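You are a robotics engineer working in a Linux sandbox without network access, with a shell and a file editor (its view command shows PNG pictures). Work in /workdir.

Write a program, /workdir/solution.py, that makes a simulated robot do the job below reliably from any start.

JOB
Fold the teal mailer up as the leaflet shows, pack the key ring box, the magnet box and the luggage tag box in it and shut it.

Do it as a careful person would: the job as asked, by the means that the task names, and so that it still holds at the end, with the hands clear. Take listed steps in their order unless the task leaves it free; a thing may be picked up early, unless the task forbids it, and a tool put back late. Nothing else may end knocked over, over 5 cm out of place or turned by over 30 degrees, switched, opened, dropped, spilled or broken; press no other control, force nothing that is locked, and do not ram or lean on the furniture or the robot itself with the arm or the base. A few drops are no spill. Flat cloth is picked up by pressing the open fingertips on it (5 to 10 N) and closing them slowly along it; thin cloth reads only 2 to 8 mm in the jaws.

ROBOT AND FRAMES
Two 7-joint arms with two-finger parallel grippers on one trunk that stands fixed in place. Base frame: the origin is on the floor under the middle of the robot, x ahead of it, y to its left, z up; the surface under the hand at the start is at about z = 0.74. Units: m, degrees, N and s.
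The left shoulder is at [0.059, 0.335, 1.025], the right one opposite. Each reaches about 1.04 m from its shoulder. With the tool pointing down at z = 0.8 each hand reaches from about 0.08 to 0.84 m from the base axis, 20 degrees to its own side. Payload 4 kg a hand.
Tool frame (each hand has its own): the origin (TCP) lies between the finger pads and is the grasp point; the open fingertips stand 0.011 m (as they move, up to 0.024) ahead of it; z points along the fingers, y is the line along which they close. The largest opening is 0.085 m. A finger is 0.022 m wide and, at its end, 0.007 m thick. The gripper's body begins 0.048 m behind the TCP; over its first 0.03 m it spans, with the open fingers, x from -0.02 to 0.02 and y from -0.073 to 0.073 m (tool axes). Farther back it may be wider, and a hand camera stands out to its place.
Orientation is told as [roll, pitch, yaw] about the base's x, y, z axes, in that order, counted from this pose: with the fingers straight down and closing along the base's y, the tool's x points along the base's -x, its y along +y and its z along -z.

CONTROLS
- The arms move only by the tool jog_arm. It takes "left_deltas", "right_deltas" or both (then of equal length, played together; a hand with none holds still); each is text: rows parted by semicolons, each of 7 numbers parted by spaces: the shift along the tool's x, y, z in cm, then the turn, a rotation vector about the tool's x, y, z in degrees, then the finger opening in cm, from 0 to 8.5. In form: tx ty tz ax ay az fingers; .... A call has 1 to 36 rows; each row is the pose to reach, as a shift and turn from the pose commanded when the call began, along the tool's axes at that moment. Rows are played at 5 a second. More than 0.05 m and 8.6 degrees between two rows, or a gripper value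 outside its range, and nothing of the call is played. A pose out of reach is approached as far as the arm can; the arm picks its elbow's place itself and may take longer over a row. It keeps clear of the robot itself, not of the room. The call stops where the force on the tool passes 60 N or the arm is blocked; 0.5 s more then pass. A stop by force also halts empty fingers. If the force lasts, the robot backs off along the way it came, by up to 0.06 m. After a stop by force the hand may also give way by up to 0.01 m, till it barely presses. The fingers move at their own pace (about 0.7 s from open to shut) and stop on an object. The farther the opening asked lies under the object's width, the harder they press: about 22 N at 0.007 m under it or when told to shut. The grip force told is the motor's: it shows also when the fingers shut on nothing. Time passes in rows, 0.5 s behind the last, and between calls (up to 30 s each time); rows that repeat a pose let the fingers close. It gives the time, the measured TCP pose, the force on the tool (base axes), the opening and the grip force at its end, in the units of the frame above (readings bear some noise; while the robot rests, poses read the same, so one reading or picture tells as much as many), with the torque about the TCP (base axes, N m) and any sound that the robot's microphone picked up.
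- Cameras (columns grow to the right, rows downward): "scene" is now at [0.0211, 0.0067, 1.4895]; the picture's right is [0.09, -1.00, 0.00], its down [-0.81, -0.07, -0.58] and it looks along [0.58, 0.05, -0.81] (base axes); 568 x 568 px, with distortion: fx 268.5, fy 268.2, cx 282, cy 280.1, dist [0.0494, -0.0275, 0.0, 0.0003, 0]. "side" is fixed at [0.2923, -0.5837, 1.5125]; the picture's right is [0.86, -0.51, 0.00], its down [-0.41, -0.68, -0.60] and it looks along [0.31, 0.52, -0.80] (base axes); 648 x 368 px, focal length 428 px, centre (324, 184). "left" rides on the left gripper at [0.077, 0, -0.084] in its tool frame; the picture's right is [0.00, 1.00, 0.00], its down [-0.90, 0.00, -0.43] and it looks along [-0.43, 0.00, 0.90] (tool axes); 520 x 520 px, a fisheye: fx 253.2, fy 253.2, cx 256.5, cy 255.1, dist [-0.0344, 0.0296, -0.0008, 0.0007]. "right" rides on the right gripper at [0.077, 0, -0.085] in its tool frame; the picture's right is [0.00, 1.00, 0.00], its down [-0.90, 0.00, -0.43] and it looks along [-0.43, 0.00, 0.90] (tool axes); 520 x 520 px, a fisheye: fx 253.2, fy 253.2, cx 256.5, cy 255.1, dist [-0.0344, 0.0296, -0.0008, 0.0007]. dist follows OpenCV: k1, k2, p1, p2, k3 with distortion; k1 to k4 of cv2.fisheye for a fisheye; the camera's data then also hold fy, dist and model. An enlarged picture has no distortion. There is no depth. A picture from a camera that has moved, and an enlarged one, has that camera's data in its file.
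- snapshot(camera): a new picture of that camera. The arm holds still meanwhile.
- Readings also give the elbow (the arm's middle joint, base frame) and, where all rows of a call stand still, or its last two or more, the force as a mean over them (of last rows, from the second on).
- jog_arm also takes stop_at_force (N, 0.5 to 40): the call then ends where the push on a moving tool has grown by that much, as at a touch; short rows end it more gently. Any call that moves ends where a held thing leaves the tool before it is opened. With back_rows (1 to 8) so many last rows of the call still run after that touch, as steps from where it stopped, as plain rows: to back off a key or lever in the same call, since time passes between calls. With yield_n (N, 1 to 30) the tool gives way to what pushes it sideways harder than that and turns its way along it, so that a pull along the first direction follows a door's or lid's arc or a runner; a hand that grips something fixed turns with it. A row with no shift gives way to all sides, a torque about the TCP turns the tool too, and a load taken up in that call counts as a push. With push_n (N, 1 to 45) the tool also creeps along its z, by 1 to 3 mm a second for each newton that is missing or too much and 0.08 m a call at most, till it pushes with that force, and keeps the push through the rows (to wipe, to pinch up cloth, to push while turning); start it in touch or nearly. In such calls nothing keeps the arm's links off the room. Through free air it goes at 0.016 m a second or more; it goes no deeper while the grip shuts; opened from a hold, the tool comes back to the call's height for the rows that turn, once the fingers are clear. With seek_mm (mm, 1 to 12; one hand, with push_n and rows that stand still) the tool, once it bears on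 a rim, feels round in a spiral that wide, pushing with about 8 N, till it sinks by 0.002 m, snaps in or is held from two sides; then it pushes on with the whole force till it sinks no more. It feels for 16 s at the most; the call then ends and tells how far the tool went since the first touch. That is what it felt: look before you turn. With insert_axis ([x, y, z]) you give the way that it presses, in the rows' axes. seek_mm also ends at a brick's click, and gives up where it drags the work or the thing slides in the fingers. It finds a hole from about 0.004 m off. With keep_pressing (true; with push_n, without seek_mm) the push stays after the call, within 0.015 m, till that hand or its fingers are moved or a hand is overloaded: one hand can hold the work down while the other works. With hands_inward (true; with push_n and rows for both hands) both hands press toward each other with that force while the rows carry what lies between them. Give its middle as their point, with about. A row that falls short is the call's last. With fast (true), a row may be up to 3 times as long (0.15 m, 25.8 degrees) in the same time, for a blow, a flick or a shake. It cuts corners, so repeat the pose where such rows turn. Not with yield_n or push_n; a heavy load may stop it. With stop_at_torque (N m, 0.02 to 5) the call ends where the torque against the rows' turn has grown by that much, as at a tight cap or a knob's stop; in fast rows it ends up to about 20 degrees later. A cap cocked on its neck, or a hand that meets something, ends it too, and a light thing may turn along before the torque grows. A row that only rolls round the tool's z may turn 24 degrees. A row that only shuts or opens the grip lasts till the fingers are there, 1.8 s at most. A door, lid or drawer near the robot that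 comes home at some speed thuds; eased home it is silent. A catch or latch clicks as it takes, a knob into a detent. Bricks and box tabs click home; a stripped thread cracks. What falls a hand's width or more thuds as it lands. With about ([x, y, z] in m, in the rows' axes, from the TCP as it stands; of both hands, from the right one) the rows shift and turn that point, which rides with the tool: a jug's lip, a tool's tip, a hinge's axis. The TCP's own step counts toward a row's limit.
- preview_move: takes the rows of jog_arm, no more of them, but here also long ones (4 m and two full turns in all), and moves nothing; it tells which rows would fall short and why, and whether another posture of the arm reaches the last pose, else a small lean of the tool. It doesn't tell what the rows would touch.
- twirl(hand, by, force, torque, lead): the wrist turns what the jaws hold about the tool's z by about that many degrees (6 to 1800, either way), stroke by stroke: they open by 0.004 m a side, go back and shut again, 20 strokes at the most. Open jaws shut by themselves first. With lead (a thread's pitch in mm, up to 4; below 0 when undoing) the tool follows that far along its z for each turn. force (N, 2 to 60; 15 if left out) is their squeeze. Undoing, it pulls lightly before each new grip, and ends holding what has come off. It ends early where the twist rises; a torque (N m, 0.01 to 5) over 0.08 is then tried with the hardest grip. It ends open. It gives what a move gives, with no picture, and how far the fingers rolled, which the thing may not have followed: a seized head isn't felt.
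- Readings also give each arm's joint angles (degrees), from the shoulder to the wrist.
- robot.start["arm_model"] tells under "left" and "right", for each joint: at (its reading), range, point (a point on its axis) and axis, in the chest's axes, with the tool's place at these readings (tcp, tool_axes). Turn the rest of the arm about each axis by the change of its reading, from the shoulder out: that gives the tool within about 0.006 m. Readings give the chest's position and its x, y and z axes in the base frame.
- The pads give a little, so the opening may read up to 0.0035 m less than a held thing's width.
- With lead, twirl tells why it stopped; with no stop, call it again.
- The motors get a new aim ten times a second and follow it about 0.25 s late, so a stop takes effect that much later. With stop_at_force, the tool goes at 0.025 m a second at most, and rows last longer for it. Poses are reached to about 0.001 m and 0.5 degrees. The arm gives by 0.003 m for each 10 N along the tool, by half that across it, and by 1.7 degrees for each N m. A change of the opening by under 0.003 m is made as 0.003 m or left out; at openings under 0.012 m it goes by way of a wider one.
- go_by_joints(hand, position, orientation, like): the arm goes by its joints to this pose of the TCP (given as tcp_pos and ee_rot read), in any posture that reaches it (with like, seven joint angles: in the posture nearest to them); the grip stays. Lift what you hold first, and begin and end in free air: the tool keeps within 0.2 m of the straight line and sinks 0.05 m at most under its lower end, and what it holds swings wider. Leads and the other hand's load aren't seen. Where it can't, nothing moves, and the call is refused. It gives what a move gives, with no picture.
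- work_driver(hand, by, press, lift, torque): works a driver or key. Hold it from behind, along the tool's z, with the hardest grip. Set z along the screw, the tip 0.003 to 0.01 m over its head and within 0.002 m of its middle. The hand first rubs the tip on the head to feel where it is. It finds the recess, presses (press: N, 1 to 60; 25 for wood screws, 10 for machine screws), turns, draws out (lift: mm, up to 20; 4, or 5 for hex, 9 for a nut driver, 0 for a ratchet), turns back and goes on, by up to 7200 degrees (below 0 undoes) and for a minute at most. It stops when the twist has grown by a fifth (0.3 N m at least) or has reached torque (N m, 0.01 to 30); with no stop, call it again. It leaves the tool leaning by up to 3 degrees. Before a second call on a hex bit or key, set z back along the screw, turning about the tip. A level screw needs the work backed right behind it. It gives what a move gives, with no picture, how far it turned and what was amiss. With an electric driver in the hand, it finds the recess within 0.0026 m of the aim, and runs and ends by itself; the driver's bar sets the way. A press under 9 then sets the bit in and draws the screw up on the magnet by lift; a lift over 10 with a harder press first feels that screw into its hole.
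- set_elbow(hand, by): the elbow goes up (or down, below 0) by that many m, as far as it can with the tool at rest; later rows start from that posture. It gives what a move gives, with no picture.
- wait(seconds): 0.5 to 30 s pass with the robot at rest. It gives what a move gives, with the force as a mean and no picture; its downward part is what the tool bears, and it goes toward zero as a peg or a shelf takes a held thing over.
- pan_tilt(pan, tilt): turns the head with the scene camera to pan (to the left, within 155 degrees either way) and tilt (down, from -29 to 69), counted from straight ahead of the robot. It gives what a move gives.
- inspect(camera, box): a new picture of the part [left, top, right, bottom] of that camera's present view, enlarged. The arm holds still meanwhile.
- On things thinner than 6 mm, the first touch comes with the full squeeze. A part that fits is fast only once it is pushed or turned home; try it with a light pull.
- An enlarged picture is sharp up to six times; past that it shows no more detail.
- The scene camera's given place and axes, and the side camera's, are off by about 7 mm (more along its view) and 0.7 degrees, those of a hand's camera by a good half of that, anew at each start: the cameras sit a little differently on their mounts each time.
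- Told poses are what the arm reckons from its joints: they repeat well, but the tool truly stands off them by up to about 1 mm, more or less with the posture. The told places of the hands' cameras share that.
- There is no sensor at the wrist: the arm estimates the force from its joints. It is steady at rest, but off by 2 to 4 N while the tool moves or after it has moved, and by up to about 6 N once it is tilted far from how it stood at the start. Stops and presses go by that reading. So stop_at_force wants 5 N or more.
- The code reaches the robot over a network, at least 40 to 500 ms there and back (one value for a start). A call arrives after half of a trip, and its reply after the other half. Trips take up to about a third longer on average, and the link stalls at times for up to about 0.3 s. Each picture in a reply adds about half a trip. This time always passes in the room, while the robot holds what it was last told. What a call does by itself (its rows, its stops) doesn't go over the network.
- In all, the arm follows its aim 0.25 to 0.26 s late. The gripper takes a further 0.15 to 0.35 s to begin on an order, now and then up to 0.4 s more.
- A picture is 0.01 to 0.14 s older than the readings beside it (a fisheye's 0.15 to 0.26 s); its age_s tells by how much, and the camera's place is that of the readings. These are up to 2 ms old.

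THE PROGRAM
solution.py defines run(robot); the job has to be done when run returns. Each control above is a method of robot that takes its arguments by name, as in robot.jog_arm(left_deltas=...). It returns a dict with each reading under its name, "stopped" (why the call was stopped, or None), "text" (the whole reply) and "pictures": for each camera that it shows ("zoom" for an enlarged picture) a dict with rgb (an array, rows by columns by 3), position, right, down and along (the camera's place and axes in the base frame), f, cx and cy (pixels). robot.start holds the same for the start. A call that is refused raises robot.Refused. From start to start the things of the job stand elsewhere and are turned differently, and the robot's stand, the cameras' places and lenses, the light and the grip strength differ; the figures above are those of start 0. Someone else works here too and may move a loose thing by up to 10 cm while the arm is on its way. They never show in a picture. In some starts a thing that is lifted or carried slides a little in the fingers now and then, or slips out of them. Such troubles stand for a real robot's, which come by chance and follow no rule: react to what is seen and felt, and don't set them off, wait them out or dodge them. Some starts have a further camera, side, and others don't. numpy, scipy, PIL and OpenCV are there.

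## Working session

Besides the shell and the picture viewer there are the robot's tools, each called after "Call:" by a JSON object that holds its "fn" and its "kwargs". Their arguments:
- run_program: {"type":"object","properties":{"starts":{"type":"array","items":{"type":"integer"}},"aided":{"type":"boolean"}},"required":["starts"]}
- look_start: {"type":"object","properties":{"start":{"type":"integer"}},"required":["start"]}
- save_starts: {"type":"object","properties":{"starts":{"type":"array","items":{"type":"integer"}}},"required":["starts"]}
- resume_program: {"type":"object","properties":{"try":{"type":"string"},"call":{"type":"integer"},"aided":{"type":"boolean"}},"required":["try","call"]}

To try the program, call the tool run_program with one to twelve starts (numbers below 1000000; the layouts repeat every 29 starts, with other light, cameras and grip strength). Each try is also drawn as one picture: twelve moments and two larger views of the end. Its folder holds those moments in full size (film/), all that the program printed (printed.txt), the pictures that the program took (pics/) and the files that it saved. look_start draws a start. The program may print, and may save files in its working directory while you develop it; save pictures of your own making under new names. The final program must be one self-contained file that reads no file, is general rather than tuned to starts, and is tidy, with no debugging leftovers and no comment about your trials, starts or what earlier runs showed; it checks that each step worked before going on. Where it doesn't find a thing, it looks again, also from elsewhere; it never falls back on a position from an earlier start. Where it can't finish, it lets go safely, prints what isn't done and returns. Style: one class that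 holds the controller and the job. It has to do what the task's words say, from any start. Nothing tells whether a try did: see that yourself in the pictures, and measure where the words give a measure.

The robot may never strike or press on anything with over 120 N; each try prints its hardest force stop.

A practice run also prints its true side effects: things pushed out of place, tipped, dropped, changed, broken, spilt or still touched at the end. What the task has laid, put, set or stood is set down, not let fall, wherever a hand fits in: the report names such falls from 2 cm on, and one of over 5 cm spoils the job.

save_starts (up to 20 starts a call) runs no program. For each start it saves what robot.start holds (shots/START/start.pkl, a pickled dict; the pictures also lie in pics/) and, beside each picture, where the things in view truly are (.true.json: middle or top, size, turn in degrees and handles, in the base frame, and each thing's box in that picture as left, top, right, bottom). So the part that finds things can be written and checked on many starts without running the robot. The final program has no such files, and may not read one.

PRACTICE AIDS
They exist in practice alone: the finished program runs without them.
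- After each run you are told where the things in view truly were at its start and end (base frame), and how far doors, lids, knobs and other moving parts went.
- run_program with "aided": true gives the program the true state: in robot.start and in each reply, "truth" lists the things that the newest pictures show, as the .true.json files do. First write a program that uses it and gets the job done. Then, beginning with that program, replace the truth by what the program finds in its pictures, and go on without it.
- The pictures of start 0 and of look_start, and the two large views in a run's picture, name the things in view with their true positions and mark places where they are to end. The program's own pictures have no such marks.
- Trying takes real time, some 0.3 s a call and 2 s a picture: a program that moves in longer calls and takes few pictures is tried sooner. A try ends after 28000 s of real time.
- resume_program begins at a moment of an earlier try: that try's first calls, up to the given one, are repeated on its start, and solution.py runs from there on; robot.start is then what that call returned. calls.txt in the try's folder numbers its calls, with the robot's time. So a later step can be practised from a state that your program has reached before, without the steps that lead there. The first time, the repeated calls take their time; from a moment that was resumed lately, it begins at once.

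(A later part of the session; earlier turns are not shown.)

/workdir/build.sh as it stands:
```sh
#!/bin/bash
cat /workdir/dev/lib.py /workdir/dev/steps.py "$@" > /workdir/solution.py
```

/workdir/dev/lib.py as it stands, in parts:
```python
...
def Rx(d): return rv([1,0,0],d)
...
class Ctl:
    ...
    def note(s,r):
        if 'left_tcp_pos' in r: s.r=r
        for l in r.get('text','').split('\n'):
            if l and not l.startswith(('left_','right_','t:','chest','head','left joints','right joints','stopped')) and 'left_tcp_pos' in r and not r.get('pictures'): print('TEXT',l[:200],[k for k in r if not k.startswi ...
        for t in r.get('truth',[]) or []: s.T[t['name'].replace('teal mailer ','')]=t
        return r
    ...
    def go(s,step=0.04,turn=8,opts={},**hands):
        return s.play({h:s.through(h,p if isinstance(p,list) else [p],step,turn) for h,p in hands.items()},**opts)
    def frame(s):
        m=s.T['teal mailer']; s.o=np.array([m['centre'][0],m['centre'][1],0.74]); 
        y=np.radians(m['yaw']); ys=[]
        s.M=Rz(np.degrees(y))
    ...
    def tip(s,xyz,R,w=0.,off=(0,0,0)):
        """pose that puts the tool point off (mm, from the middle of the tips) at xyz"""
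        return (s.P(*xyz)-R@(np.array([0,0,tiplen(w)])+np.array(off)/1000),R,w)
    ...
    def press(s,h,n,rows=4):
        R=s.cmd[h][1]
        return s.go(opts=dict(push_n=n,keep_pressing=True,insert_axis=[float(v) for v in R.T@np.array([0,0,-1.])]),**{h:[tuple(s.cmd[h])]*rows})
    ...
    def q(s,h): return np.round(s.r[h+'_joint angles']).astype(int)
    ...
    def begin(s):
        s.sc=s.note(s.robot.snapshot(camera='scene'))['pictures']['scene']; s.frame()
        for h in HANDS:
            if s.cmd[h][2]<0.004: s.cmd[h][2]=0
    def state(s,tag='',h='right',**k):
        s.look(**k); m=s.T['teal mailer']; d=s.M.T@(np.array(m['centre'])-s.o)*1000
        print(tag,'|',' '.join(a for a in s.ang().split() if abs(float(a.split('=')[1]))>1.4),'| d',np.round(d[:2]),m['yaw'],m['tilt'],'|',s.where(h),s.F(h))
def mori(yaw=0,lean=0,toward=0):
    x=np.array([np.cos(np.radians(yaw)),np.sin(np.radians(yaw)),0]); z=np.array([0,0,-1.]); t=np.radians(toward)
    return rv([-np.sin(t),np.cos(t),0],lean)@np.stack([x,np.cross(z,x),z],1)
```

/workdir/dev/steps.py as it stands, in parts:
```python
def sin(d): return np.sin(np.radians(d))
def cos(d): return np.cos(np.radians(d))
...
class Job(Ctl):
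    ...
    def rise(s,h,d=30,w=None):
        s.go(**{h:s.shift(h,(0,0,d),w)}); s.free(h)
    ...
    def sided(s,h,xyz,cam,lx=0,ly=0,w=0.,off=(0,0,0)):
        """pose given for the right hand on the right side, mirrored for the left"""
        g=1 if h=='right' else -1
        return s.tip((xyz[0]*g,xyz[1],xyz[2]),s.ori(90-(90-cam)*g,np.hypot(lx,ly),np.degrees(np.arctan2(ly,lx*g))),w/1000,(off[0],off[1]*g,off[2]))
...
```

Call:
{"fn": "resume_program", "kwargs": {"try": "034_start8", "call": 234, "aided": true}}

```text
start 8: the program ran to its end; ended at 564 s after 64 calls; force stops 0; side effects: none; picture: runs/036_start8/film.png
truly, at the start (base frame, m): teal mailer middle [0.459, 0.048, 0.741], turned -89.0 degrees; key ring box middle [0.623, 0.255, 0.748], turned -148.0 degrees; teal mailer inside top [0.463, 0.048, 0.743], turned -89.0 degrees; magnet box middle [0.521, -0.246, 0.748], turned -138.0 degrees; luggage tag box middle [0.626, 0.408, 0.748], turned 128.0 degrees; teal mailer right back ear middle [0.543, -0.068, 0.741], turned to 0.0 degrees (shut 90.0, open 0.0); teal mailer right wall top middle [0.462, -0.117, 0.741], turned to -0.0 degrees (shut 90.0, open 0.0); teal mailer right outer wall middle [0.461, -0.082, 0.741], turned to -0.0 degrees (shut 90.0, open 0.0); teal mailer right inner wall middle [0.463, -0.151, 0.741], turned to -0.0 degrees (shut 90.0, open 0.0); teal mailer right lid wing middle [0.625, -0.059, 0.741], turned to 0.0 degrees (shut 90.0, open 0.0); teal mailer back wall middle [0.542, 0.049, 0.741], turned to -0.0 degrees (shut 90.0, open 0.0); teal mailer right front ear middle [0.38, -0.071, 0.741], turned to -0.0 degrees (shut 90.0, open 0.0); teal mailer lid middle [0.623, 0.051, 0.741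], turned to -0.0 degrees (shut 90.0, open 0.0); teal mailer front wall middle [0.376, 0.046, 0.741], turned to 0.0 degrees (shut 90.0, open 0.0); teal mailer left inner wall middle [0.455, 0.247, 0.741], turned to -0.0 degrees (shut 90.0, open 0.0); teal mailer tuck flap middle [0.701, 0.052, 0.741], turned to -0.0 degrees (shut 90.0, open 0.0)
truly, at the end (base frame, m): teal mailer middle [0.483, -0.007, 0.741], turned -91.0 degrees; key ring box middle [0.484, -0.056, 0.751], turned 89.0 degrees; teal mailer inside top [0.487, -0.007, 0.743], turned -91.0 degrees; magnet box middle [0.486, -0.005, 0.759], turned -91.0 degrees; luggage tag box middle [0.629, 0.405, 0.748], turned 127.0 degrees; teal mailer left lid wing middle [0.513, 0.08, 0.854], turned to 89.9 degrees (shut 90.0, open 0.0); teal mailer left wall top middle [0.484, 0.088, 0.805], turned to 83.9 degrees (shut 90.0, open 0.0); teal mailer right lid wing middle [0.51, -0.095, 0.854], turned to 89.2 degrees (shut 90.0, open 0.0); teal mailer left front ear middle [0.455, 0.089, 0.772], turned to 89.4 degrees (shut 90.0, open 0.0); teal mailer left outer wall middle [0.485, 0.092, 0.773], turned to 89.6 degrees (shut 90.0, open 0.0); teal mailer left inner wall middle [0.484, 0.085, 0.775], turned to 95.4 degrees (shut 90.0, open 0.0); teal mailer tuck flap middle [0.535, -0.008, 0.932], turned to 0.1 degrees (shut 90.0, open 0.0); teal mailer right wall top middle [0.482, -0.102, 0.804], turned to 94.0 degrees (shut 90.0, open 0.0); teal mailer lid middle [0.535, -0.008, 0.854], turned to 0.1 degrees (shut 90.0, open 0.0); teal mailer right outer wall middle [0.481, -0.105, 0.773], turned to 89.6 degrees (shut 90.0, open 0.0); teal mailer right inner wall middle [0.482, -0.098, 0.773], turned to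 85.3 degrees (shut 90.0, open 0.0)
truly, parts that move: teal mailer right back ear turns from 90 (shut) to 0 (open) degrees: 0 at the start, 0 to 89.4 on the way, 89.4 at the end; teal mailer right wall top turns from 90 (shut) to 0 (open) degrees: -0 at the start, -0 to 94 on the way, 94 at the end; teal mailer right outer wall turns from 90 (shut) to 0 (open) degrees: -0 at the start, -0 to 89.6 on the way, 89.6 at the end; teal mailer right inner wall turns from 90 (shut) to 0 (open) degrees: -0 at the start, -0 to 85.3 on the way, 85.3 at the end; teal mailer right lid wing turns from 90 (shut) to 0 (open) degrees: 0 at the start, -1 to 154 on the way, 89.2 at the end; teal mailer back wall turns from 90 (shut) to 0 (open) degrees: -0 at the start, -0 to 89.8 on the way, 89.8 at the end; teal mailer right front ear turns from 90 (shut) to 0 (open) degrees: -0 at the start, -0 to 89.6 on the way, 89.6 at the end; teal mailer lid turns from 90 (shut) to 0 (open) degrees: -0 at the start, -1.7 to 0.4 on the way, 0.1 at the end
TEXT heard: click ['stopped', 'text', 't', 'chest position', 'chest axes', 'head pan, tilt', 'heard', 'stopped in row 6 (left hand)', 'truth', 'pictures']
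seated | bw=89 fw=89 lbe=89 lfe=89 liw=95 low=90 lwt=84 rfe=90 riw=85 row=90 rwt=94 | d [0. 0.] -91.0 0 | [-94.9  -5.6 109.8] [-0.1 -0.9 -1.3]
grip 0.0506 20.7
[ 0.6 -0.8 -1.7]
packed | bw=89 fw=89 lbe=89 lfe=89 liw=95 low=90 lwt=84 rbe=89 rfe=90 riw=85 row=90 rwt=94 | d [5. 0.] -91.0 0 | [-199.6  -40.9  140.6] [-0.9 -1.  -1.3]
[(array([55.,  2., 11.]), 89.0), (array([518., -19.,   8.]), 180.0), (array([-413.,  142.,    8.]), 128.0)]
grip 0.0479 4.4
[ 0.3 -1.6  0.2]
packed | bw=89 fw=89 lbe=89 lfe=89 liw=95 low=90 lwt=84 rbe=89 rfe=90 riw=85 row=90 rwt=94 | d [0. 0.] -91.0 0 | [-199.5  -39.6  140.7] [-0.6 -0.3  0.1]
[(array([50.,  2., 11.]), 89.0), (array([513., -19.,   8.]), 180.0), (array([-415.,  145.,    8.]), 127.0)]
grip 0.0551 23.1
[-2.1 -1.   9.6]
packed | bw=89 fw=89 lbe=89 lfe=89 liw=95 low=90 lwt=84 rbe=89 rfe=90 riw=85 row=90 rwt=94 | d [0. 0.] -91.0 0 | [199.  -40.5 140.1] [-0.6  0.6 -1.5]
[(array([50.,  3., 11.]), 89.0), (array([-2.,  3., 19.]), -91.0), (array([-415.,  145.,    8.]), 127.0)]
0.0031 [-0.5 -0.9 -0.6]
held | bw=90 fw=89 lbe=89 lfe=89 liw=95 low=90 lwt=84 rbe=89 rfe=90 riw=85 rlw=152 row=90 rwt=94 | d [-0.  2.] -91.0 0 | [ 60.5  26.8 115.5] [-1.7 -1.7 -0.6]
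rel | bw=90 fw=89 lbe=89 lfe=89 liw=95 low=90 lwt=84 rbe=89 rfe=90 riw=85 rlw=89 row=90 rwt=94 | d [-0.  3.] -91.0 0 | [218.6 -39.9 149.7] [ 0.6  0.1 -1.1]
free | bw=90 fw=89 lbe=89 lfe=89 liw=95 low=90 lwt=84 rbe=89 rfe=90 riw=85 rlw=89 row=90 rwt=94 | d [-0.  3.] -91.0 0 | [218.7 -39.8 149.8] [ 0.  -1.1 -0.1]
0.0031 [-1.3  0.5  0.3]
held | bw=90 fw=89 lbe=89 lfe=89 liw=95 llw=153 low=90 lwt=84 rbe=89 rfe=90 riw=85 rlw=89 row=90 rwt=94 | d [-0.  3.] -91.0 0 | [-61.7  27.6 117. ] [-0.1  0.4  0.2]
rel | bw=90 fw=89 lbe=89 lfe=89 liw=95 llw=90 low=90 lwt=84 rbe=89 rfe=90 riw=85 rlw=89 row=90 rwt=94 | d [-0.  3.] -91.0 0 | [-219.6  -39.9  151.1] [ 0.4 -0.2 -0.2]
free | bw=90 fw=89 lbe=89 lfe=89 liw=95 llw=90 low=90 lwt=84 rbe=89 rfe=90 riw=85 rlw=89 row=90 rwt=94 | d [-0.  3.] -91.0 0 | [-219.7  -39.8  150.8] [ 0.5 -0.1 -0.3]
```

```bash
cd /workdir && sed -n 235,300p runs/036_start8/calls.txt | tr '\n' ';'; ls runs/036_start8/film
```

```text
235 429.6 s snapshot;236 431.8 s jog_arm;237 433.6 s jog_arm;238 435.0 s jog_arm;239 436.8 s jog_arm;240 436.9 s inspect;241 438.3 s jog_arm;242 442.5 s jog_arm;243 444.5 s jog_arm;244 447.3 s jog_arm;245 447.4 s inspect;246 452.2 s jog_arm;247 453.4 s jog_arm;248 454.8 s jog_arm;249 456.8 s jog_arm;250 458.9 s jog_arm;251 461.1 s jog_arm;252 462.9 s jog_arm;253 463.0 s inspect;254 465.8 s jog_arm;255 467.8 s jog_arm;256 468.9 s jog_arm;257 470.9 s jog_arm;258 471.0 s inspect;259 475.8 s jog_arm;260 476.9 s jog_arm;261 478.3 s jog_arm;262 480.1 s jog_arm;263 482.1 s jog_arm;264 483.6 s jog_arm;265 486.0 s jog_arm;266 486.1 s inspect;267 489.1 s jog_arm;268 491.1 s jog_arm;269 493.1 s jog_arm;270 493.2 s inspect;271 497.2 s jog_arm;272 498.4 s jog_arm;273 499.8 s jog_arm;274 501.1 s jog_arm;275 502.9 s jog_arm;276 503.0 s inspect;277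 503.2 s inspect;278 507.4 s jog_arm;279 509.2 s jog_arm;280 510.4 s jog_arm;281 517.1 s jog_arm;282 523.7 s wait;283 523.8 s inspect;284 529.9 s jog_arm;285 530.0 s inspect;286 533.4 s jog_arm;287 533.5 s inspect;288 533.6 s inspect;289 538.2 s jog_arm;290 540.0 s jog_arm;291 541.2 s jog_arm;292 548.0 s jog_arm;293 554.6 s wait;294 554.6 s inspect;295 560.7 s jog_arm;296 560.8 s inspect;297 563.5 s jog_arm;298 563.5 s inspect;00_429s.png
01_430s.png
02_430s.png
03_453s.png
04_453s.png
05_478s.png
06_478s.png
07_507s.png
08_507s.png
09_538s.png
10_538s.png
11_564s.png
```

View /workdir/runs/036_start8/film.png

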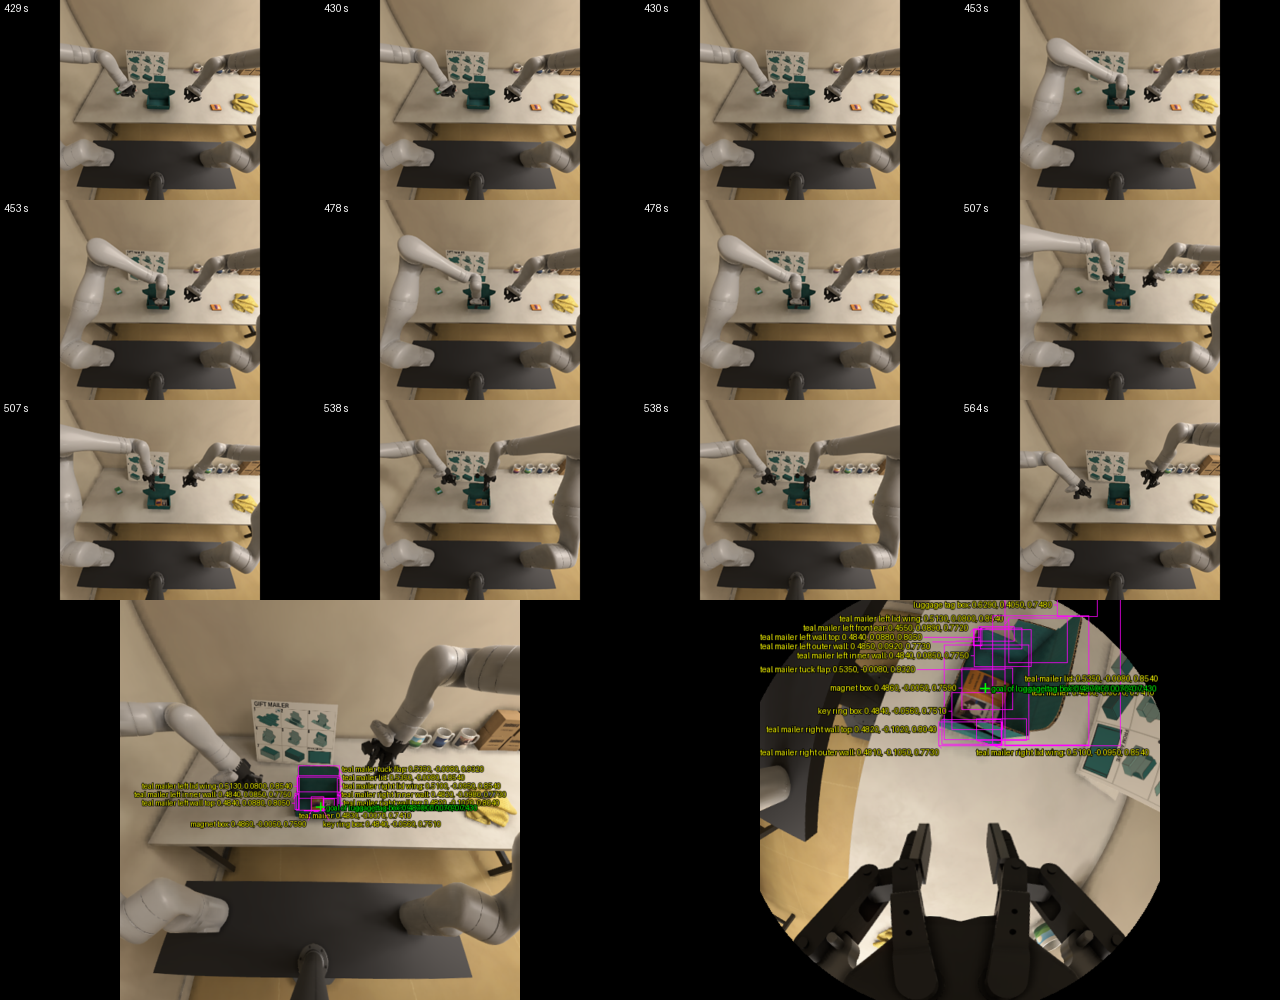

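```bash
cd /workdir && cat >> dev/steps.py <<'E'
    def wallhold(s,o,n=20):
        H=lambda z:s.sided(o,(99.7,0,z),180,35,0,60,(5,0,0))
        s.go(**{o:[s.sided(o,(160,0,130),180,35,0,60),H(74)]})
        s.go(step=0.002,opts=dict(stop_at_force=6),**{o:H(58)}); s.press(o,n)
    def cap(s,h,a,f,lean=None,b=32,w=45,x=25,gap=0):
        C=np.array([51.5-99.8*sin(a),64.6+99.8*cos(a)]); d=np.array([-sin(a+f),cos(a+f)]); n=np.array([cos(a+f),sin(a+f)]); nl=np.array([cos(a),sin(a)])
        def at(l):
            j=np.array([cos(l),sin(l)]); u=np.array([-sin(l),cos(l)])
            return C+b*d+(1.5-min(0,-6.3*j@n,(-13*j+7*u)@n))*n,j
        if lean is None:
            lean=next(l for l in np.arange(-30,80,0.25) if (at(l)[0]+w*at(l)[1]-C)@nl>=1.5+gap)
        Q=at(lean)[0]
        return s.sided(h,(x,*Q),180,0,-lean,w,(0,-w/2,0)),lean
E
cat > dev/e16.py <<'E'
def run(robot):
    c=Job(robot); c.begin(); h='right'; at=(0,0,90)
    c.wallhold('left'); c.state('held','left',at=at); c.frame()
    def seg(keys,n):
        k=np.array(keys,float); out=[]
        for t in np.linspace(0,len(k)-1,n+1):
            a,f,l=[np.interp(t,range(len(k)),k[:,i]) for i in range(3)]; out.append(c.cap(h,a,f,l)[0])
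        return out
    p=c.cap(h,-6,0,-25)[0]
    c.go(right=[c.sided(h,(190,40,260),180,0,10,45),(p[0]+[0,0,0.06],p[1],p[2]),p])
    c.go(right=seg([(-6,0,-25),(45,0,0)],12)); c.state('45',at=at)
    c.go(right=seg([(45,0,0),(87,0,22)],12)); c.state('87',at=at)
    c.go(right=seg([(87,0,22),(86,25,35),(84,48,42)],10)); c.state('f48',at=at)
    c.go(right=seg([(84,48,42),(78,75,40)],8)); c.state('f75',at=at)
    c.go(right=seg([(78,75,40),(68,93,32)],8)); c.state('f93',at=at)
    l=c.cap(h,52,104)[1]; l2=c.cap(h,52,114)[1]; print(l,l2)
    c.go(right=seg([(68,93,32),(52,104,l+8)],8)); c.state('f104',at=at)
    c.go(right=seg([(52,104,l+8),(52,114,l2)],6)); c.state('f114',at=at)
    c.go(right=[c.cap(h,a,f)[0] for a,f in zip(np.linspace(52,68,9),np.linspace(114,108,9))]); c.state('in',at=at)
E
./build.sh dev/e16.py
```

```text
(no output)
```

Call:
{"fn": "resume_program", "kwargs": {"try": "036_start8", "call": 298, "aided": true}}

```text
start 8: the program crashed; ended at 574 s after 6 calls; force stops 0; side effects: gift mailer left side is still touched; gift mailer left roll is still touched; picture: runs/037_start8/film.png
truly, at the start (base frame, m): teal mailer middle [0.459, 0.048, 0.741], turned -89.0 degrees; key ring box middle [0.623, 0.255, 0.748], turned -148.0 degrees; teal mailer inside top [0.463, 0.048, 0.743], turned -89.0 degrees; magnet box middle [0.521, -0.246, 0.748], turned -138.0 degrees; luggage tag box middle [0.626, 0.408, 0.748], turned 128.0 degrees; teal mailer right back ear middle [0.543, -0.068, 0.741], turned to 0.0 degrees (shut 90.0, open 0.0); teal mailer right wall top middle [0.462, -0.117, 0.741], turned to -0.0 degrees (shut 90.0, open 0.0); teal mailer right outer wall middle [0.461, -0.082, 0.741], turned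 to -0.0 degrees (shut 90.0, open 0.0); teal mailer right inner wall middle [0.463, -0.151, 0.741], turned to -0.0 degrees (shut 90.0, open 0.0); teal mailer right lid wing middle [0.625, -0.059, 0.741], turned to 0.0 degrees (shut 90.0, open 0.0); teal mailer back wall middle [0.542, 0.049, 0.741], turned to -0.0 degrees (shut 90.0, open 0.0); teal mailer right front ear middle [0.38, -0.071, 0.741], turned to -0.0 degrees (shut 90.0, open 0.0); teal mailer lid middle [0.623, 0.051, 0.741], turned to -0.0 degrees (shut 90.0, open 0.0); teal mailer front wall middle [0.376, 0.046, 0.741], turned to 0.0 degrees (shut 90.0, open 0.0); teal mailer left inner wall middle [0.455, 0.247, 0.741], turned to -0.0 degrees (shut 90.0, open 0.0); teal mailer tuck flap middle [0.701, 0.052, 0.741], turned to -0.0 degrees (shut 90.0, open 0.0)
truly, at the end (base frame, m): teal mailer middle [0.483, -0.007, 0.741], turned -91.0 degrees; key ring box middle [0.484, -0.057, 0.751], turned 89.0 degrees; teal mailer inside top [0.487, -0.007, 0.743], turned -91.0 degrees; magnet box middle [0.486, -0.005, 0.759], turned -91.0 degrees; luggage tag box middle [0.629, 0.405, 0.748], turned 127.0 degrees; teal mailer left wall top middle [0.485, 0.087, 0.805], turned to 83.9 degrees (shut 90.0, open 0.0); teal mailer left outer wall middle [0.485, 0.091, 0.773], turned to 90.3 degrees (shut 90.0, open 0.0); teal mailer left inner wall middle [0.485, 0.084, 0.774], turned to 95.4 degrees (shut 90.0, open 0.0); teal mailer left lid wing middle [0.513, 0.08, 0.854], turned to 89.9 degrees (shut 90.0, open 0.0); teal mailer tuck flap middle [0.535, -0.008, 0.932], turned to 0.1 degrees (shut 90.0, open 0.0); teal mailer lid middle [0.535, -0.008, 0.854], turned to 0.1 degrees (shut 90.0, open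 0.0); teal mailer back wall middle [0.535, -0.008, 0.773], turned to 89.8 degrees (shut 90.0, open 0.0); teal mailer front wall middle [0.431, -0.006, 0.773], turned to 89.4 degrees (shut 90.0, open 0.0); teal mailer right lid wing middle [0.51, -0.095, 0.854], turned to 89.2 degrees (shut 90.0, open 0.0); teal mailer right wall top middle [0.482, -0.102, 0.804], turned to 94.0 degrees (shut 90.0, open 0.0); teal mailer right inner wall middle [0.482, -0.098, 0.773], turned to 85.3 degrees (shut 90.0, open 0.0)
truly, parts that move: teal mailer right back ear turns from 90 (shut) to 0 (open) degrees: 0 at the start, 0 to 89.4 on the way, 89.4 at the end; teal mailer right wall top turns from 90 (shut) to 0 (open) degrees: -0 at the start, -0 to 94 on the way, 94 at the end; teal mailer right outer wall turns from 90 (shut) to 0 (open) degrees: -0 at the start, -0 to 89.6 on the way, 89.6 at the end; teal mailer right inner wall turns from 90 (shut) to 0 (open) degrees: -0 at the start, -0 to 85.3 on the way, 85.3 at the end; teal mailer right lid wing turns from 90 (shut) to 0 (open) degrees: 0 at the start, -1 to 154 on the way, 89.2 at the end; teal mailer back wall turns from 90 (shut) to 0 (open) degrees: -0 at the start, -0 to 89.8 on the way, 89.8 at the end; teal mailer right front ear turns from 90 (shut) to 0 (open) degrees: -0 at the start, -0 to 89.6 on the way, 89.6 at the end; teal mailer lid turns from 90 (shut) to 0 (open) degrees: -0 at the start, -1.7 to 0.4 on the way, 0.1 at the end
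held | bw=90 fw=89 lbe=90 lfe=90 liw=95 llw=90 low=90 lwt=84 rlw=89 row=90 rwt=94 | d [0. 0.] -91.0 0 | [-103.     1.1   60.6] [ 0.3 -0.9 20.8]
TEXT right hand out of reach, approached as far as the arm can: row 8 (row 8: joint 6 at its end (1 is at the shoulder); short by 0.018 m and 2.0 degrees) ['stopped', 'text', 't', 'chest position', 'chest axes', 'head pan, tilt', 'truth', 'pictures']
SHORT right 84 5 [ 17  59 -27  24  12 117  58] [ 1.3 -0.3  1.1] allow a turn about the tool's z of: [240.0, -120.0]
chest position: [-0.0003, -0.0002, 1.0249]
chest axes: [[1.0, 0.0001, 0.0003], [-0.0001, 1.0, 0.0], [-0.0003, 0.0, 1.0]]
head pan, tilt: [0.3, 55.0]
Traceback (most recent call last):
  File "solution.py", line 346, in run
    c.go(right=[c.sided(h,(190,40,260),180,0,10,45),(p[0]+[0,0,0.06],p[1],p[2]),p])
    ~~~~^^^^^^^^^^^^^^^^^^^^^^^^^^^^^^^^^^^^^^^^^^^^^^^^^^^^^^^^^^^^^^^^^^^^^^^^^^^
  File "solution.py", line 64, in go
    return s.play({h:s.through(h,p if isinstance(p,list) else [p],step,turn) for h,p in hands.items()},**opts)
           ~~~~~~^^^^^^^^^^^^^^^^^^^^^^^^^^^^^^^^^^^^^^^^^^^^^^^^^^^^^^^^^^^^^^^^^^^^^^^^^^^^^^^^^^^^^^^^^^^^^
  File "solution.py", line 53, in play
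    print('SHORT',h,round(e),round(a),s.q(h),s.F(h),r['text'][-200:]); raise RuntimeError('short')
                                                                       ^^^^^^^^^^^^^^^^^^^^^^^^^^^
RuntimeError: short
```

```bash
cd /workdir && sed -i 's/-6,0,-25/-6,0,0/g; s/(45,0,0)/(45,0,8)/g; s/180,0,10,45/180,0,0,45/' dev/e16.py && ./build.sh dev/e16.py
```

```text
(no output)
```

Call:
{"fn": "resume_program", "kwargs": {"try": "036_start8", "call": 298, "aided": true}}

```text
start 8: the program ran to its end; ended at 596 s after 22 calls; force stops 0; side effects: gift mailer flap is still touched; gift mailer left side is still touched; gift mailer left roll is still touched; picture: runs/038_start8/film.png
truly, at the start (base frame, m): teal mailer middle [0.459, 0.048, 0.741], turned -89.0 degrees; key ring box middle [0.623, 0.255, 0.748], turned -148.0 degrees; teal mailer inside top [0.463, 0.048, 0.743], turned -89.0 degrees; magnet box middle [0.521, -0.246, 0.748], turned -138.0 degrees; luggage tag box middle [0.626, 0.408, 0.748], turned 128.0 degrees; teal mailer right back ear middle [0.543, -0.068, 0.741], turned to 0.0 degrees (shut 90.0, open 0.0); teal mailer right wall top middle [0.462, -0.117, 0.741], turned to -0.0 degrees (shut 90.0, open 0.0); teal mailer right outer wall middle [0.461, -0.082, 0.741], turned to -0.0 degrees (shut 90.0, open 0.0); teal mailer right inner wall middle [0.463, -0.151, 0.741], turned to -0.0 degrees (shut 90.0, open 0.0); teal mailer right lid wing middle [0.625, -0.059, 0.741], turned to 0.0 degrees (shut 90.0, open 0.0); teal mailer back wall middle [0.542, 0.049, 0.741], turned to -0.0 degrees (shut 90.0, open 0.0); teal mailer right front ear middle [0.38, -0.071, 0.741], turned to -0.0 degrees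 (shut 90.0, open 0.0); teal mailer lid middle [0.623, 0.051, 0.741], turned to -0.0 degrees (shut 90.0, open 0.0); teal mailer front wall middle [0.376, 0.046, 0.741], turned to 0.0 degrees (shut 90.0, open 0.0); teal mailer left inner wall middle [0.455, 0.247, 0.741], turned to -0.0 degrees (shut 90.0, open 0.0); teal mailer tuck flap middle [0.701, 0.052, 0.741], turned to -0.0 degrees (shut 90.0, open 0.0)
truly, at the end (base frame, m): teal mailer middle [0.488, -0.007, 0.741], turned -89.0 degrees; key ring box middle [0.49, -0.057, 0.751], turned 91.0 degrees; teal mailer inside top [0.492, -0.007, 0.743], turned -89.0 degrees; magnet box middle [0.49, -0.005, 0.759], turned -89.0 degrees; luggage tag box middle [0.629, 0.405, 0.748], turned 127.0 degrees; teal mailer left wall top middle [0.486, 0.087, 0.805], turned to 83.9 degrees (shut 90.0, open 0.0); teal mailer left lid wing middle [0.486, 0.08, 0.783], turned to 89.9 degrees (shut 90.0, open 0.0); teal mailer left outer wall middle [0.486, 0.091, 0.773], turned to 90.4 degrees (shut 90.0, open 0.0); teal mailer left inner wall middle [0.486, 0.084, 0.774], turned to 95.4 degrees (shut 90.0, open 0.0); teal mailer lid middle [0.488, -0.007, 0.807], turned to 86.6 degrees (shut 90.0, open 0.0); teal mailer tuck flap middle [0.411, -0.008, 0.804], turned to 12.1 degrees (shut 90.0, open 0.0); teal mailer front wall middle [0.437, -0.008, 0.773], turned to 90.8 degrees (shut 90.0, open 0.0); teal mailer right wall top middle [0.489, -0.103, 0.804], turned to 94.0 degrees (shut 90.0, open 0.0); teal mailer right lid wing middle [0.488, -0.095, 0.783], turned to 89.2 degrees (shut 90.0, open 0.0); teal mailer right inner wall middle [0.489, -0.099, 0.773], turned to 85.4 degrees (shut 90.0, open 0.0); teal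 mailer right outer wall middle [0.489, -0.106, 0.773], turned to 89.6 degrees (shut 90.0, open 0.0)
truly, parts that move: teal mailer right back ear turns from 90 (shut) to 0 (open) degrees: 0 at the start, 0 to 0 on the way, 0 at the end; teal mailer right wall top turns from 90 (shut) to 0 (open) degrees: -0 at the start, -0 to 94 on the way, 94 at the end; teal mailer right outer wall turns from 90 (shut) to 0 (open) degrees: -0 at the start, -0 to 89.6 on the way, 89.6 at the end; teal mailer right inner wall turns from 90 (shut) to 0 (open) degrees: -0 at the start, -0 to 85.4 on the way, 85.4 at the end; teal mailer right lid wing turns from 90 (shut) to 0 (open) degrees: 0 at the start, 0 to 89.2 on the way, 89.2 at the end; teal mailer back wall turns from 90 (shut) to 0 (open) degrees: -0 at the start, -0 to 91.2 on the way, 91.2 at the end; teal mailer right front ear turns from 90 (shut) to 0 (open) degrees: -0 at the start, -0 to -0 on the way, -0 at the end; teal mailer lid turns from 90 (shut) to 0 (open) degrees: -0 at the start, -0 to 88.2 on the way, 86.6 at the end
held | bw=90 fw=89 lfe=90 liw=95 llw=90 low=90 lwt=84 riw=85 rlw=89 row=90 rwt=94 | d [0. 0.] -91.0 0 | [-103.3    1.1   60.7] [ 0.1 -0.5 19.3]
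45 | bw=91 fw=90 lfe=90 liw=95 llw=90 low=90 lwt=84 l=42 riw=85 rlw=89 row=90 rwt=94 tf=4 | d [0. 0.] -91.0 0 | [ 25.2 -14.  166.2] [ 1.8  0.5 -1.6]
87 | bw=91 fw=90 lfe=90 liw=95 llw=90 low=90 lwt=84 l=84 riw=85 rlw=89 row=90 rwt=94 tf=4 | d [0. 0.] -91.0 0 | [ 25.  -59.8  84. ] [ 1.  -0.7 -2.3]
f48 | bw=91 fw=91 lfe=90 liw=95 llw=90 low=90 lwt=84 l=88 riw=85 rlw=89 row=90 rwt=94 tf=23 | d [-0.  1.] -90.0 0 | [ 24.8 -59.3  70.9] [-6.6 -1.8  3. ]
f75 | bw=91 fw=91 lfe=90 liw=95 llw=90 low=90 lwt=84 l=88 riw=85 rlw=89 row=90 rwt=94 tf=29 | d [-0.  5.] -89.0 0 | [ 25.1 -49.   72.2] [-7.5 -1.8  1.8]
f93 | bw=91 fw=91 lfe=90 liw=95 llw=90 low=90 lwt=84 l=86 riw=85 rlw=89 row=90 rwt=94 tf=13 | d [-0.  5.] -89.0 0 | [ 24.7 -34.5  83.7] [-3.4  0.2 -1.4]
9.25 6.25
f104 | bw=91 fw=91 lfe=90 liw=95 llw=90 low=90 lwt=84 l=72 riw=85 rlw=89 row=90 rwt=94 tf=12 | d [-0.  5.] -89.0 0 | [ 26.  -20.3 103.9] [-1.5 -0.3 -0.5]
f114 | bw=91 fw=91 lfe=90 liw=95 llw=90 low=90 lwt=84 l=72 riw=85 rlw=89 row=90 rwt=94 tf=12 | d [-0.  5.] -89.0 0 | [ 25.2 -14.1  98.4] [ 0.5 -0.9 -0.4]
in | bw=91 fw=91 lfe=90 liw=95 llw=90 low=90 lwt=84 l=87 riw=85 rlw=89 row=90 rwt=94 tf=12 | d [-0.  5.] -89.0 0 | [ 25.1 -24.6  79.9] [ 0.9  0.6 -2.6]
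```

```bash
cd /workdir && cat >> dev/steps.py <<'E'
    def flapgrip(s,a,f,w=0,b=20,x=25,diag=20):
        p=np.array([x+(b-20)*np.tan(np.radians(diag)),51.5-99.8*sin(a)-b*sin(a+f),64.6+99.8*cos(a)+b*cos(a+f)])
        return s.tip(p,s.M@Rx(a+f)@mori(180,diag,0),w/1000)
E
cat > dev/e16.py <<'E'
def run(robot):
    c=Job(robot); c.begin(); h='right'; at=(0,0,90)
    c.wallhold('left',25); c.state('held','left',at=at); c.frame()
    def seg(fn,keys,n):
        k=np.array(keys,float)
        return [fn(*[np.interp(t,range(len(k)),k[:,i]) for i in range(k.shape[1])]) for t in np.linspace(0,len(k)-1,n+1)]
    c.go(right=[c.sided(h,(190,20,260),180,10,0,45),c.flapgrip(0,0,45,80),c.flapgrip(0,0,45)])
    c.go(right=[c.flapgrip(0,0)]*6)
    c.go(right=seg(c.flapgrip,[(0,0),(-25,70)],14)); c.state('70',at=at); print(c.q(h))
    c.go(right=seg(c.flapgrip,[(-25,70),(-50,135)],14)); c.state('135',at=at); print(c.q(h))
    c.note(robot.wait(seconds=6))
    c.go(right=seg(c.flapgrip,[(-50,135),(0,80)],14)); c.state('back',at=at)
    c.go(right=[c.flapgrip(0,80,40)]*4+[c.flapgrip(0,80,40,85)]); c.state('rel',at=at)
    cap=lambda a,f,l:c.cap(h,a,f,l)[0]
    c.go(right=[c.sided(h,(25,-60,220),180,0,-40,45),cap(0,45,20)]); c.state('above',at=at)
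    l=c.cap(h,35,116)[1]; print(l)
    c.go(right=seg(cap,[(0,45,20),(5,80,20),(15,105,15),(35,116,l)],18)); c.state('f116',at=at)
    cap=lambda a,f:c.cap(h,a,f)[0]
    c.go(right=seg(cap,[(35,116),(55,116)],8)); c.state('55',at=at)
    c.go(right=seg(cap,[(55,116),(68,110)],8)); c.state('in',at=at)
E
./build.sh dev/e16.py
```

```text
(no output)
```

Call:
{"fn": "resume_program", "kwargs": {"try": "036_start8", "call": 298, "aided": true}}

```text
start 8: the program crashed; ended at 596 s after 15 calls; force stops 0; side effects: gift mailer left side is still touched; gift mailer left roll is still touched; picture: runs/039_start8/film.png
truly, at the start (base frame, m): teal mailer middle [0.459, 0.048, 0.741], turned -89.0 degrees; key ring box middle [0.623, 0.255, 0.748], turned -148.0 degrees; teal mailer inside top [0.463, 0.048, 0.743], turned -89.0 degrees; magnet box middle [0.521, -0.246, 0.748], turned -138.0 degrees; luggage tag box middle [0.626, 0.408, 0.748], turned 128.0 degrees; teal mailer right back ear middle [0.543, -0.068, 0.741], turned to 0.0 degrees (shut 90.0, open 0.0); teal mailer right wall top middle [0.462, -0.117, 0.741], turned to -0.0 degrees (shut 90.0, open 0.0); teal mailer right outer wall middle [0.461, -0.082, 0.741], turned to -0.0 degrees (shut 90.0, open 0.0); teal mailer right inner wall middle [0.463, -0.151, 0.741], turned to -0.0 degrees (shut 90.0, open 0.0); teal mailer right lid wing middle [0.625, -0.059, 0.741], turned to 0.0 degrees (shut 90.0, open 0.0); teal mailer back wall middle [0.542, 0.049, 0.741], turned to -0.0 degrees (shut 90.0, open 0.0); teal mailer right front ear middle [0.38, -0.071, 0.741], turned to -0.0 degrees (shut 90.0, open 0.0); teal mailer lid middle [0.623, 0.051, 0.741], turned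 to -0.0 degrees (shut 90.0, open 0.0); teal mailer front wall middle [0.376, 0.046, 0.741], turned to 0.0 degrees (shut 90.0, open 0.0); teal mailer left inner wall middle [0.455, 0.247, 0.741], turned to -0.0 degrees (shut 90.0, open 0.0); teal mailer tuck flap middle [0.701, 0.052, 0.741], turned to -0.0 degrees (shut 90.0, open 0.0)
truly, at the end (base frame, m): teal mailer middle [0.484, -0.007, 0.741], turned -91.0 degrees; key ring box middle [0.485, -0.057, 0.751], turned 89.0 degrees; teal mailer inside top [0.488, -0.007, 0.743], turned -91.0 degrees; magnet box middle [0.486, -0.005, 0.759], turned -91.0 degrees; luggage tag box middle [0.629, 0.405, 0.748], turned 127.0 degrees; teal mailer left wall top middle [0.485, 0.087, 0.805], turned to 83.9 degrees (shut 90.0, open 0.0); teal mailer left outer wall middle [0.485, 0.091, 0.773], turned to 90.4 degrees (shut 90.0, open 0.0); teal mailer left inner wall middle [0.485, 0.084, 0.774], turned to 95.4 degrees (shut 90.0, open 0.0); teal mailer tuck flap middle [0.525, -0.008, 0.913], turned to 77.8 degrees (shut 90.0, open 0.0); teal mailer left front ear middle [0.456, 0.088, 0.772], turned to 90.0 degrees (shut 90.0, open 0.0); teal mailer left lid wing middle [0.521, 0.079, 0.858], turned to 89.9 degrees (shut 90.0, open 0.0); teal mailer right lid wing middle [0.519, -0.095, 0.858], turned to 89.2 degrees (shut 90.0, open 0.0); teal mailer lid middle [0.543, -0.008, 0.854], turned to -11.1 degrees (shut 90.0, open 0.0); teal mailer right wall top middle [0.482, -0.103, 0.804], turned to 94.0 degrees (shut 90.0, open 0.0); teal mailer back wall middle [0.535, -0.008, 0.773], turned to 91.0 degrees (shut 90.0, open 0.0); teal mailer front wall middle [0.432, -0.007, 0.773], turned to 89.5 degrees (shut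 90.0, open 0.0)
truly, parts that move: teal mailer right back ear turns from 90 (shut) to 0 (open) degrees: 0 at the start, 0 to 0 on the way, 0 at the end; teal mailer right wall top turns from 90 (shut) to 0 (open) degrees: -0 at the start, -0 to 94 on the way, 94 at the end; teal mailer right outer wall turns from 90 (shut) to 0 (open) degrees: -0 at the start, -0 to 89.6 on the way, 89.6 at the end; teal mailer right inner wall turns from 90 (shut) to 0 (open) degrees: -0 at the start, -0 to 85.3 on the way, 85.3 at the end; teal mailer right lid wing turns from 90 (shut) to 0 (open) degrees: 0 at the start, 0 to 89.2 on the way, 89.2 at the end; teal mailer back wall turns from 90 (shut) to 0 (open) degrees: -0 at the start, -0 to 91.2 on the way, 91 at the end; teal mailer right front ear turns from 90 (shut) to 0 (open) degrees: -0 at the start, -0 to -0 on the way, -0 at the end; teal mailer lid turns from 90 (shut) to 0 (open) degrees: -0 at the start, -42.9 to 0.3 on the way, -11.1 at the end
held | bw=90 fw=89 lfe=90 liw=95 llw=90 low=90 lwt=84 riw=85 rlw=89 row=90 rwt=94 | d [0. 0.] -91.0 0 | [-102.9    1.4   60.7] [-0.4 -0.1 24.2]
70 | bw=85 fw=90 lfe=90 liw=95 llw=90 low=90 lwt=84 l=-15 riw=85 rlw=89 row=90 rwt=94 tf=65 | d [-0.  1.] -91.0 0 | [ 24.7  78.3 172. ] [-3.8 -2.9  3. ]
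[ 57  27  31 126  22 -20  38]
135 | bw=86 fw=90 lfe=90 liw=95 llw=90 low=90 lwt=84 l=-42 riw=85 rlw=89 row=90 rwt=94 tf=132 | d [-0.  1.] -90.0 0 | [ 24.5 108.6 135.1] [-0.1  0.4  3.5]
[ 73  76  41 133 -28 -83  43]
back | bw=91 fw=90 lfe=90 liw=95 llw=90 low=90 lwt=84 l=-2 riw=85 rlw=89 row=90 rwt=94 tf=81 | d [-0.  1.] -91.0 0 | [ 25.5  32.5 167.7] [-0.4 -1.7 -1.9]
TEXT right hand out of reach, approached as far as the arm can: row 5 (row 5: joint 4 at its end (1 is at the shoulder); short by 0.03 m and 0.0 degrees) ['stopped', 'text', 't', 'chest position', 'chest axes', 'head pan, tilt', 'truth', 'pictures']
SHORT right 65 0 [  52   57   -1  145  -33 -100   75] [-1.1 -0.6 -2.2] joints allow a turn about the tool's z of: [280.0, -100.0]
chest position: [-0.0004, -0.0002, 1.0249]
chest axes: [[1.0, 0.0, 0.0004], [0.0, 1.0, 0.0], [-0.0004, 0.0, 1.0]]
head pan, tilt: [0.3, 55.0]
Traceback (most recent call last):
  File "solution.py", line 352, in run
    c.go(right=[c.flapgrip(0,80,40)]*4+[c.flapgrip(0,80,40,85)]); c.state('rel',at=at)
    ~~~~^^^^^^^^^^^^^^^^^^^^^^^^^^^^^^^^^^^^^^^^^^^^^^^^^^^^^^^^
  File "solution.py", line 64, in go
    return s.play({h:s.through(h,p if isinstance(p,list) else [p],step,turn) for h,p in hands.items()},**opts)
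           ~~~~~~^^^^^^^^^^^^^^^^^^^^^^^^^^^^^^^^^^^^^^^^^^^^^^^^^^^^^^^^^^^^^^^^^^^^^^^^^^^^^^^^^^^^^^^^^^^^^
  File "solution.py", line 53, in play
    print('SHORT',h,round(e),round(a),s.q(h),s.F(h),r['text'][-200:]); raise RuntimeError('short')
                                                                       ^^^^^^^^^^^^^^^^^^^^^^^^^^^
RuntimeError: short
```

```bash
cd /workdir && sed -i 's/x=25,diag=20/x=20,diag=0/' dev/steps.py && python3 - <<'E'
s=open('/workdir/dev/e16.py').read()
s=s.replace('(-50,135)','(-45,135)').replace('(0,80)]','(-15,80)]').replace("[c.flapgrip(0,80,40)]*4+[c.flapgrip(0,80,40,85)]","[c.flapgrip(-15,80,40)]*4+[c.flapgrip(-15,80,40,68),c.sided(h,(20,-5,230),180,0,-45,45)]")
s=s.replace("[c.sided(h,(25,-60,220),180,0,-40,45),cap(0,45,20)]","[c.sided(h,(25,50,230),180,0,-20,45),cap(-18,50,15)]").replace("[(0,45,20),(5,80,20)","[(-18,50,15),(-8,85,20)")
open('/workdir/dev/e16.py','w').write(s)
E
./build.sh dev/e16.py
```

```text
(no output)
```

Call:
{"fn": "resume_program", "kwargs": {"try": "036_start8", "call": 298, "aided": true}}

```text
start 8: the program ran to its end; ended at 608 s after 24 calls; force stops 0; side effects: gift mailer lid is still touched; gift mailer flap is still touched; gift mailer left side is still touched; gift mailer left roll is still touched; picture: runs/040_start8/film.png
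truly, at the start (base frame, m): teal mailer middle [0.459, 0.048, 0.741], turned -89.0 degrees; key ring box middle [0.623, 0.255, 0.748], turned -148.0 degrees; teal mailer inside top [0.463, 0.048, 0.743], turned -89.0 degrees; magnet box middle [0.521, -0.246, 0.748], turned -138.0 degrees; luggage tag box middle [0.626, 0.408, 0.748], turned 128.0 degrees; teal mailer right back ear middle [0.543, -0.068, 0.741], turned to 0.0 degrees (shut 90.0, open 0.0); teal mailer right wall top middle [0.462, -0.117, 0.741], turned to -0.0 degrees (shut 90.0, open 0.0); teal mailer right outer wall middle [0.461, -0.082, 0.741], turned to -0.0 degrees (shut 90.0, open 0.0); teal mailer right inner wall middle [0.463, -0.151, 0.741], turned to -0.0 degrees (shut 90.0, open 0.0); teal mailer right lid wing middle [0.625, -0.059, 0.741], turned to 0.0 degrees (shut 90.0, open 0.0); teal mailer back wall middle [0.542, 0.049, 0.741], turned to -0.0 degrees (shut 90.0, open 0.0); teal mailer right front ear middle [0.38, -0.071, 0.741], turned to -0.0 degrees (shut 90.0, open 0.0); teal mailer lid middle [0.623, 0.051, 0.741], turned to -0.0 degrees (shut 90.0, open 0.0); teal mailer front wall middle [0.376, 0.046, 0.741], turned to 0.0 degrees (shut 90.0, open 0.0); teal mailer left inner wall middle [0.455, 0.247, 0.741], turned to -0.0 degrees (shut 90.0, open 0.0); teal mailer tuck flap middle [0.701, 0.052, 0.741], turned to -0.0 degrees (shut 90.0, open 0.0)
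truly, at the end (base frame, m): teal mailer middle [0.484, -0.007, 0.741], turned -91.0 degrees; key ring box middle [0.485, -0.057, 0.751], turned 89.0 degrees; teal mailer inside top [0.488, -0.007, 0.743], turned -91.0 degrees; magnet box middle [0.486, -0.005, 0.759], turned -91.0 degrees; luggage tag box middle [0.629, 0.405, 0.748], turned 127.0 degrees; teal mailer left wall top middle [0.485, 0.087, 0.805], turned to 83.9 degrees (shut 90.0, open 0.0); teal mailer left lid wing middle [0.48, 0.08, 0.804], turned to 89.9 degrees (shut 90.0, open 0.0); teal mailer tuck flap middle [0.44, -0.007, 0.818], turned to 108.6 degrees (shut 90.0, open 0.0); teal mailer left outer wall middle [0.485, 0.091, 0.773], turned to 90.4 degrees (shut 90.0, open 0.0); teal mailer lid middle [0.488, -0.007, 0.825], turned to 64.3 degrees (shut 90.0, open 0.0); teal mailer left inner wall middle [0.485, 0.084, 0.774], turned to 95.4 degrees (shut 90.0, open 0.0); teal mailer left front ear middle [0.456, 0.088, 0.772], turned to 90.0 degrees (shut 90.0, open 0.0); teal mailer front wall middle [0.432, -0.007, 0.773], turned to 89.5 degrees (shut 90.0, open 0.0); teal mailer right lid wing middle [0.478, -0.095, 0.804], turned to 89.2 degrees (shut 90.0, open 0.0); teal mailer right wall top middle [0.482, -0.102, 0.804], turned to 94.0 degrees (shut 90.0, open 0.0); teal mailer right inner wall middle [0.482, -0.099, 0.773], turned to 85.4 degrees (shut 90.0, open 0.0)
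truly, parts that move: teal mailer right back ear turns from 90 (shut) to 0 (open) degrees: 0 at the start, 0 to 0 on the way, 0 at the end; teal mailer right wall top turns from 90 (shut) to 0 (open) degrees: -0 at the start, -0 to 94 on the way, 94 at the end; teal mailer right outer wall turns from 90 (shut) to 0 (open) degrees: -0 at the start, -0 to 89.6 on the way, 89.6 at the end; teal mailer right inner wall turns from 90 (shut) to 0 (open) degrees: -0 at the start, -0 to 85.4 on the way, 85.4 at the end; teal mailer right lid wing turns from 90 (shut) to 0 (open) degrees: 0 at the start, 0 to 89.2 on the way, 89.2 at the end; teal mailer back wall turns from 90 (shut) to 0 (open) degrees: -0 at the start, -0 to 91.2 on the way, 91.2 at the end; teal mailer right front ear turns from 90 (shut) to 0 (open) degrees: -0 at the start, -0 to -0 on the way, -0 at the end; teal mailer lid turns from 90 (shut) to 0 (open) degrees: -0 at the start, -39 to 64.3 on the way, 64.3 at the end
held | bw=90 fw=89 lfe=90 liw=95 llw=90 low=90 lwt=84 riw=85 rlw=89 row=90 rwt=94 | d [0. 0.] -91.0 0 | [-103.3    0.8   60.4] [-0.9  0.5 24.6]
70 | bw=85 fw=90 lfe=90 liw=95 llw=90 low=90 lwt=84 l=-15 riw=85 rlw=89 row=90 rwt=94 tf=66 | d [0. 0.] -91.0 0 | [ 19.6  79.1 171.6] [-2.4 -3.2  2.7]
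[ 43  30  -8 111  83  36 -30]
135 | bw=86 fw=90 lfe=90 liw=95 llw=90 low=90 lwt=84 l=-38 riw=85 rlw=89 row=90 rwt=94 tf=132 | d [-0.  1.] -91.0 0 | [ 18.9 103.  138.4] [-2.1  1.1  4.5]
[ 61  67   5 118 120  89 -96]
back | bw=90 fw=90 lfe=90 liw=95 llw=90 low=90 lwt=84 l=-15 riw=85 rlw=89 row=90 rwt=94 tf=80 | d [-0.  1.] -91.0 0 | [ 19.4  58.7 169.5] [ 0.   1.2 -0.3]
rel | bw=90 fw=90 lfe=90 liw=95 llw=90 low=90 lwt=84 l=-16 riw=85 rlw=89 row=90 rwt=94 tf=78 | d [-0.  1.] -91.0 0 | [ 19.7  -4.9 229.1] [-0.1 -0.5 -1.9]
above | bw=90 fw=90 lfe=90 liw=95 llw=90 low=90 lwt=84 l=-16 riw=85 rlw=89 row=90 rwt=94 tf=78 | d [-0.  1.] -91.0 0 | [ 24.6  97.9 198.9] [ 0.   1.4 -2. ]
-11.5
f116 | bw=91 fw=90 lfe=90 liw=95 llw=90 low=90 lwt=84 l=29 riw=85 rlw=89 row=90 rwt=94 tf=110 | d [-0.  1.] -91.0 0 | [ 24.4  -0.4 118.3] [-0.8 -0.6  5.7]
55 | bw=91 fw=90 lfe=90 liw=95 llw=90 low=90 lwt=84 l=51 riw=85 rlw=89 row=90 rwt=94 tf=113 | d [-0.  1.] -91.0 0 | [ 24.4 -14.7  94.8] [1.3 1.4 1.9]
in | bw=91 fw=90 lfe=90 liw=95 llw=90 low=90 lwt=84 l=64 riw=85 rlw=89 row=90 rwt=94 tf=109 | d [-0.  1.] -91.0 0 | [ 25.3 -22.8  79.6] [ 1.5  0.5 -1.4]
```

```bash
cd /workdir && cat >> dev/steps.py <<'E'
    def onlid(s,h,a,back,lean,w=45,x=25):
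        r=99.8-back
        return s.sided(h,(x,51.5-r*sin(a)+1.5*cos(a),64.6+r*cos(a)+1.5*sin(a)),180,0,-lean,w,(0,w/2,0))
E
cat > dev/e17.py <<'E'
def run(robot):
    c=Job(robot); c.begin(); h='right'; at=(0,0,70); c.cmd[h][2]=0.045
    c.go(step=0.006,right=[c.onlid(h,70,35,5),c.onlid(h,74,20,0),c.onlid(h,80,18,0),c.onlid(h,85,18,0)]); c.state('85',at=at)
    c.go(step=0.002,opts=dict(stop_at_force=8),right=c.onlid(h,100,18,0)); c.state('touch',at=at)
    c.press(h,12,rows=8); c.state('press',at=at)
    c.rise(h,60); c.state('off',at=at)
    c.go(right=c.sided(h,(220,-40,150),200,10,0,45)); c.rise('left',50); c.go(left=c.sided('left',(220,-40,150),200,10,0,45))
    robot.wait(seconds=20); c.state('end',at=at,size=110)
E
./build.sh dev/e17.py; tail -1 runs/040_start8/calls.txt
```

```text
322 608.0 s inspect
```

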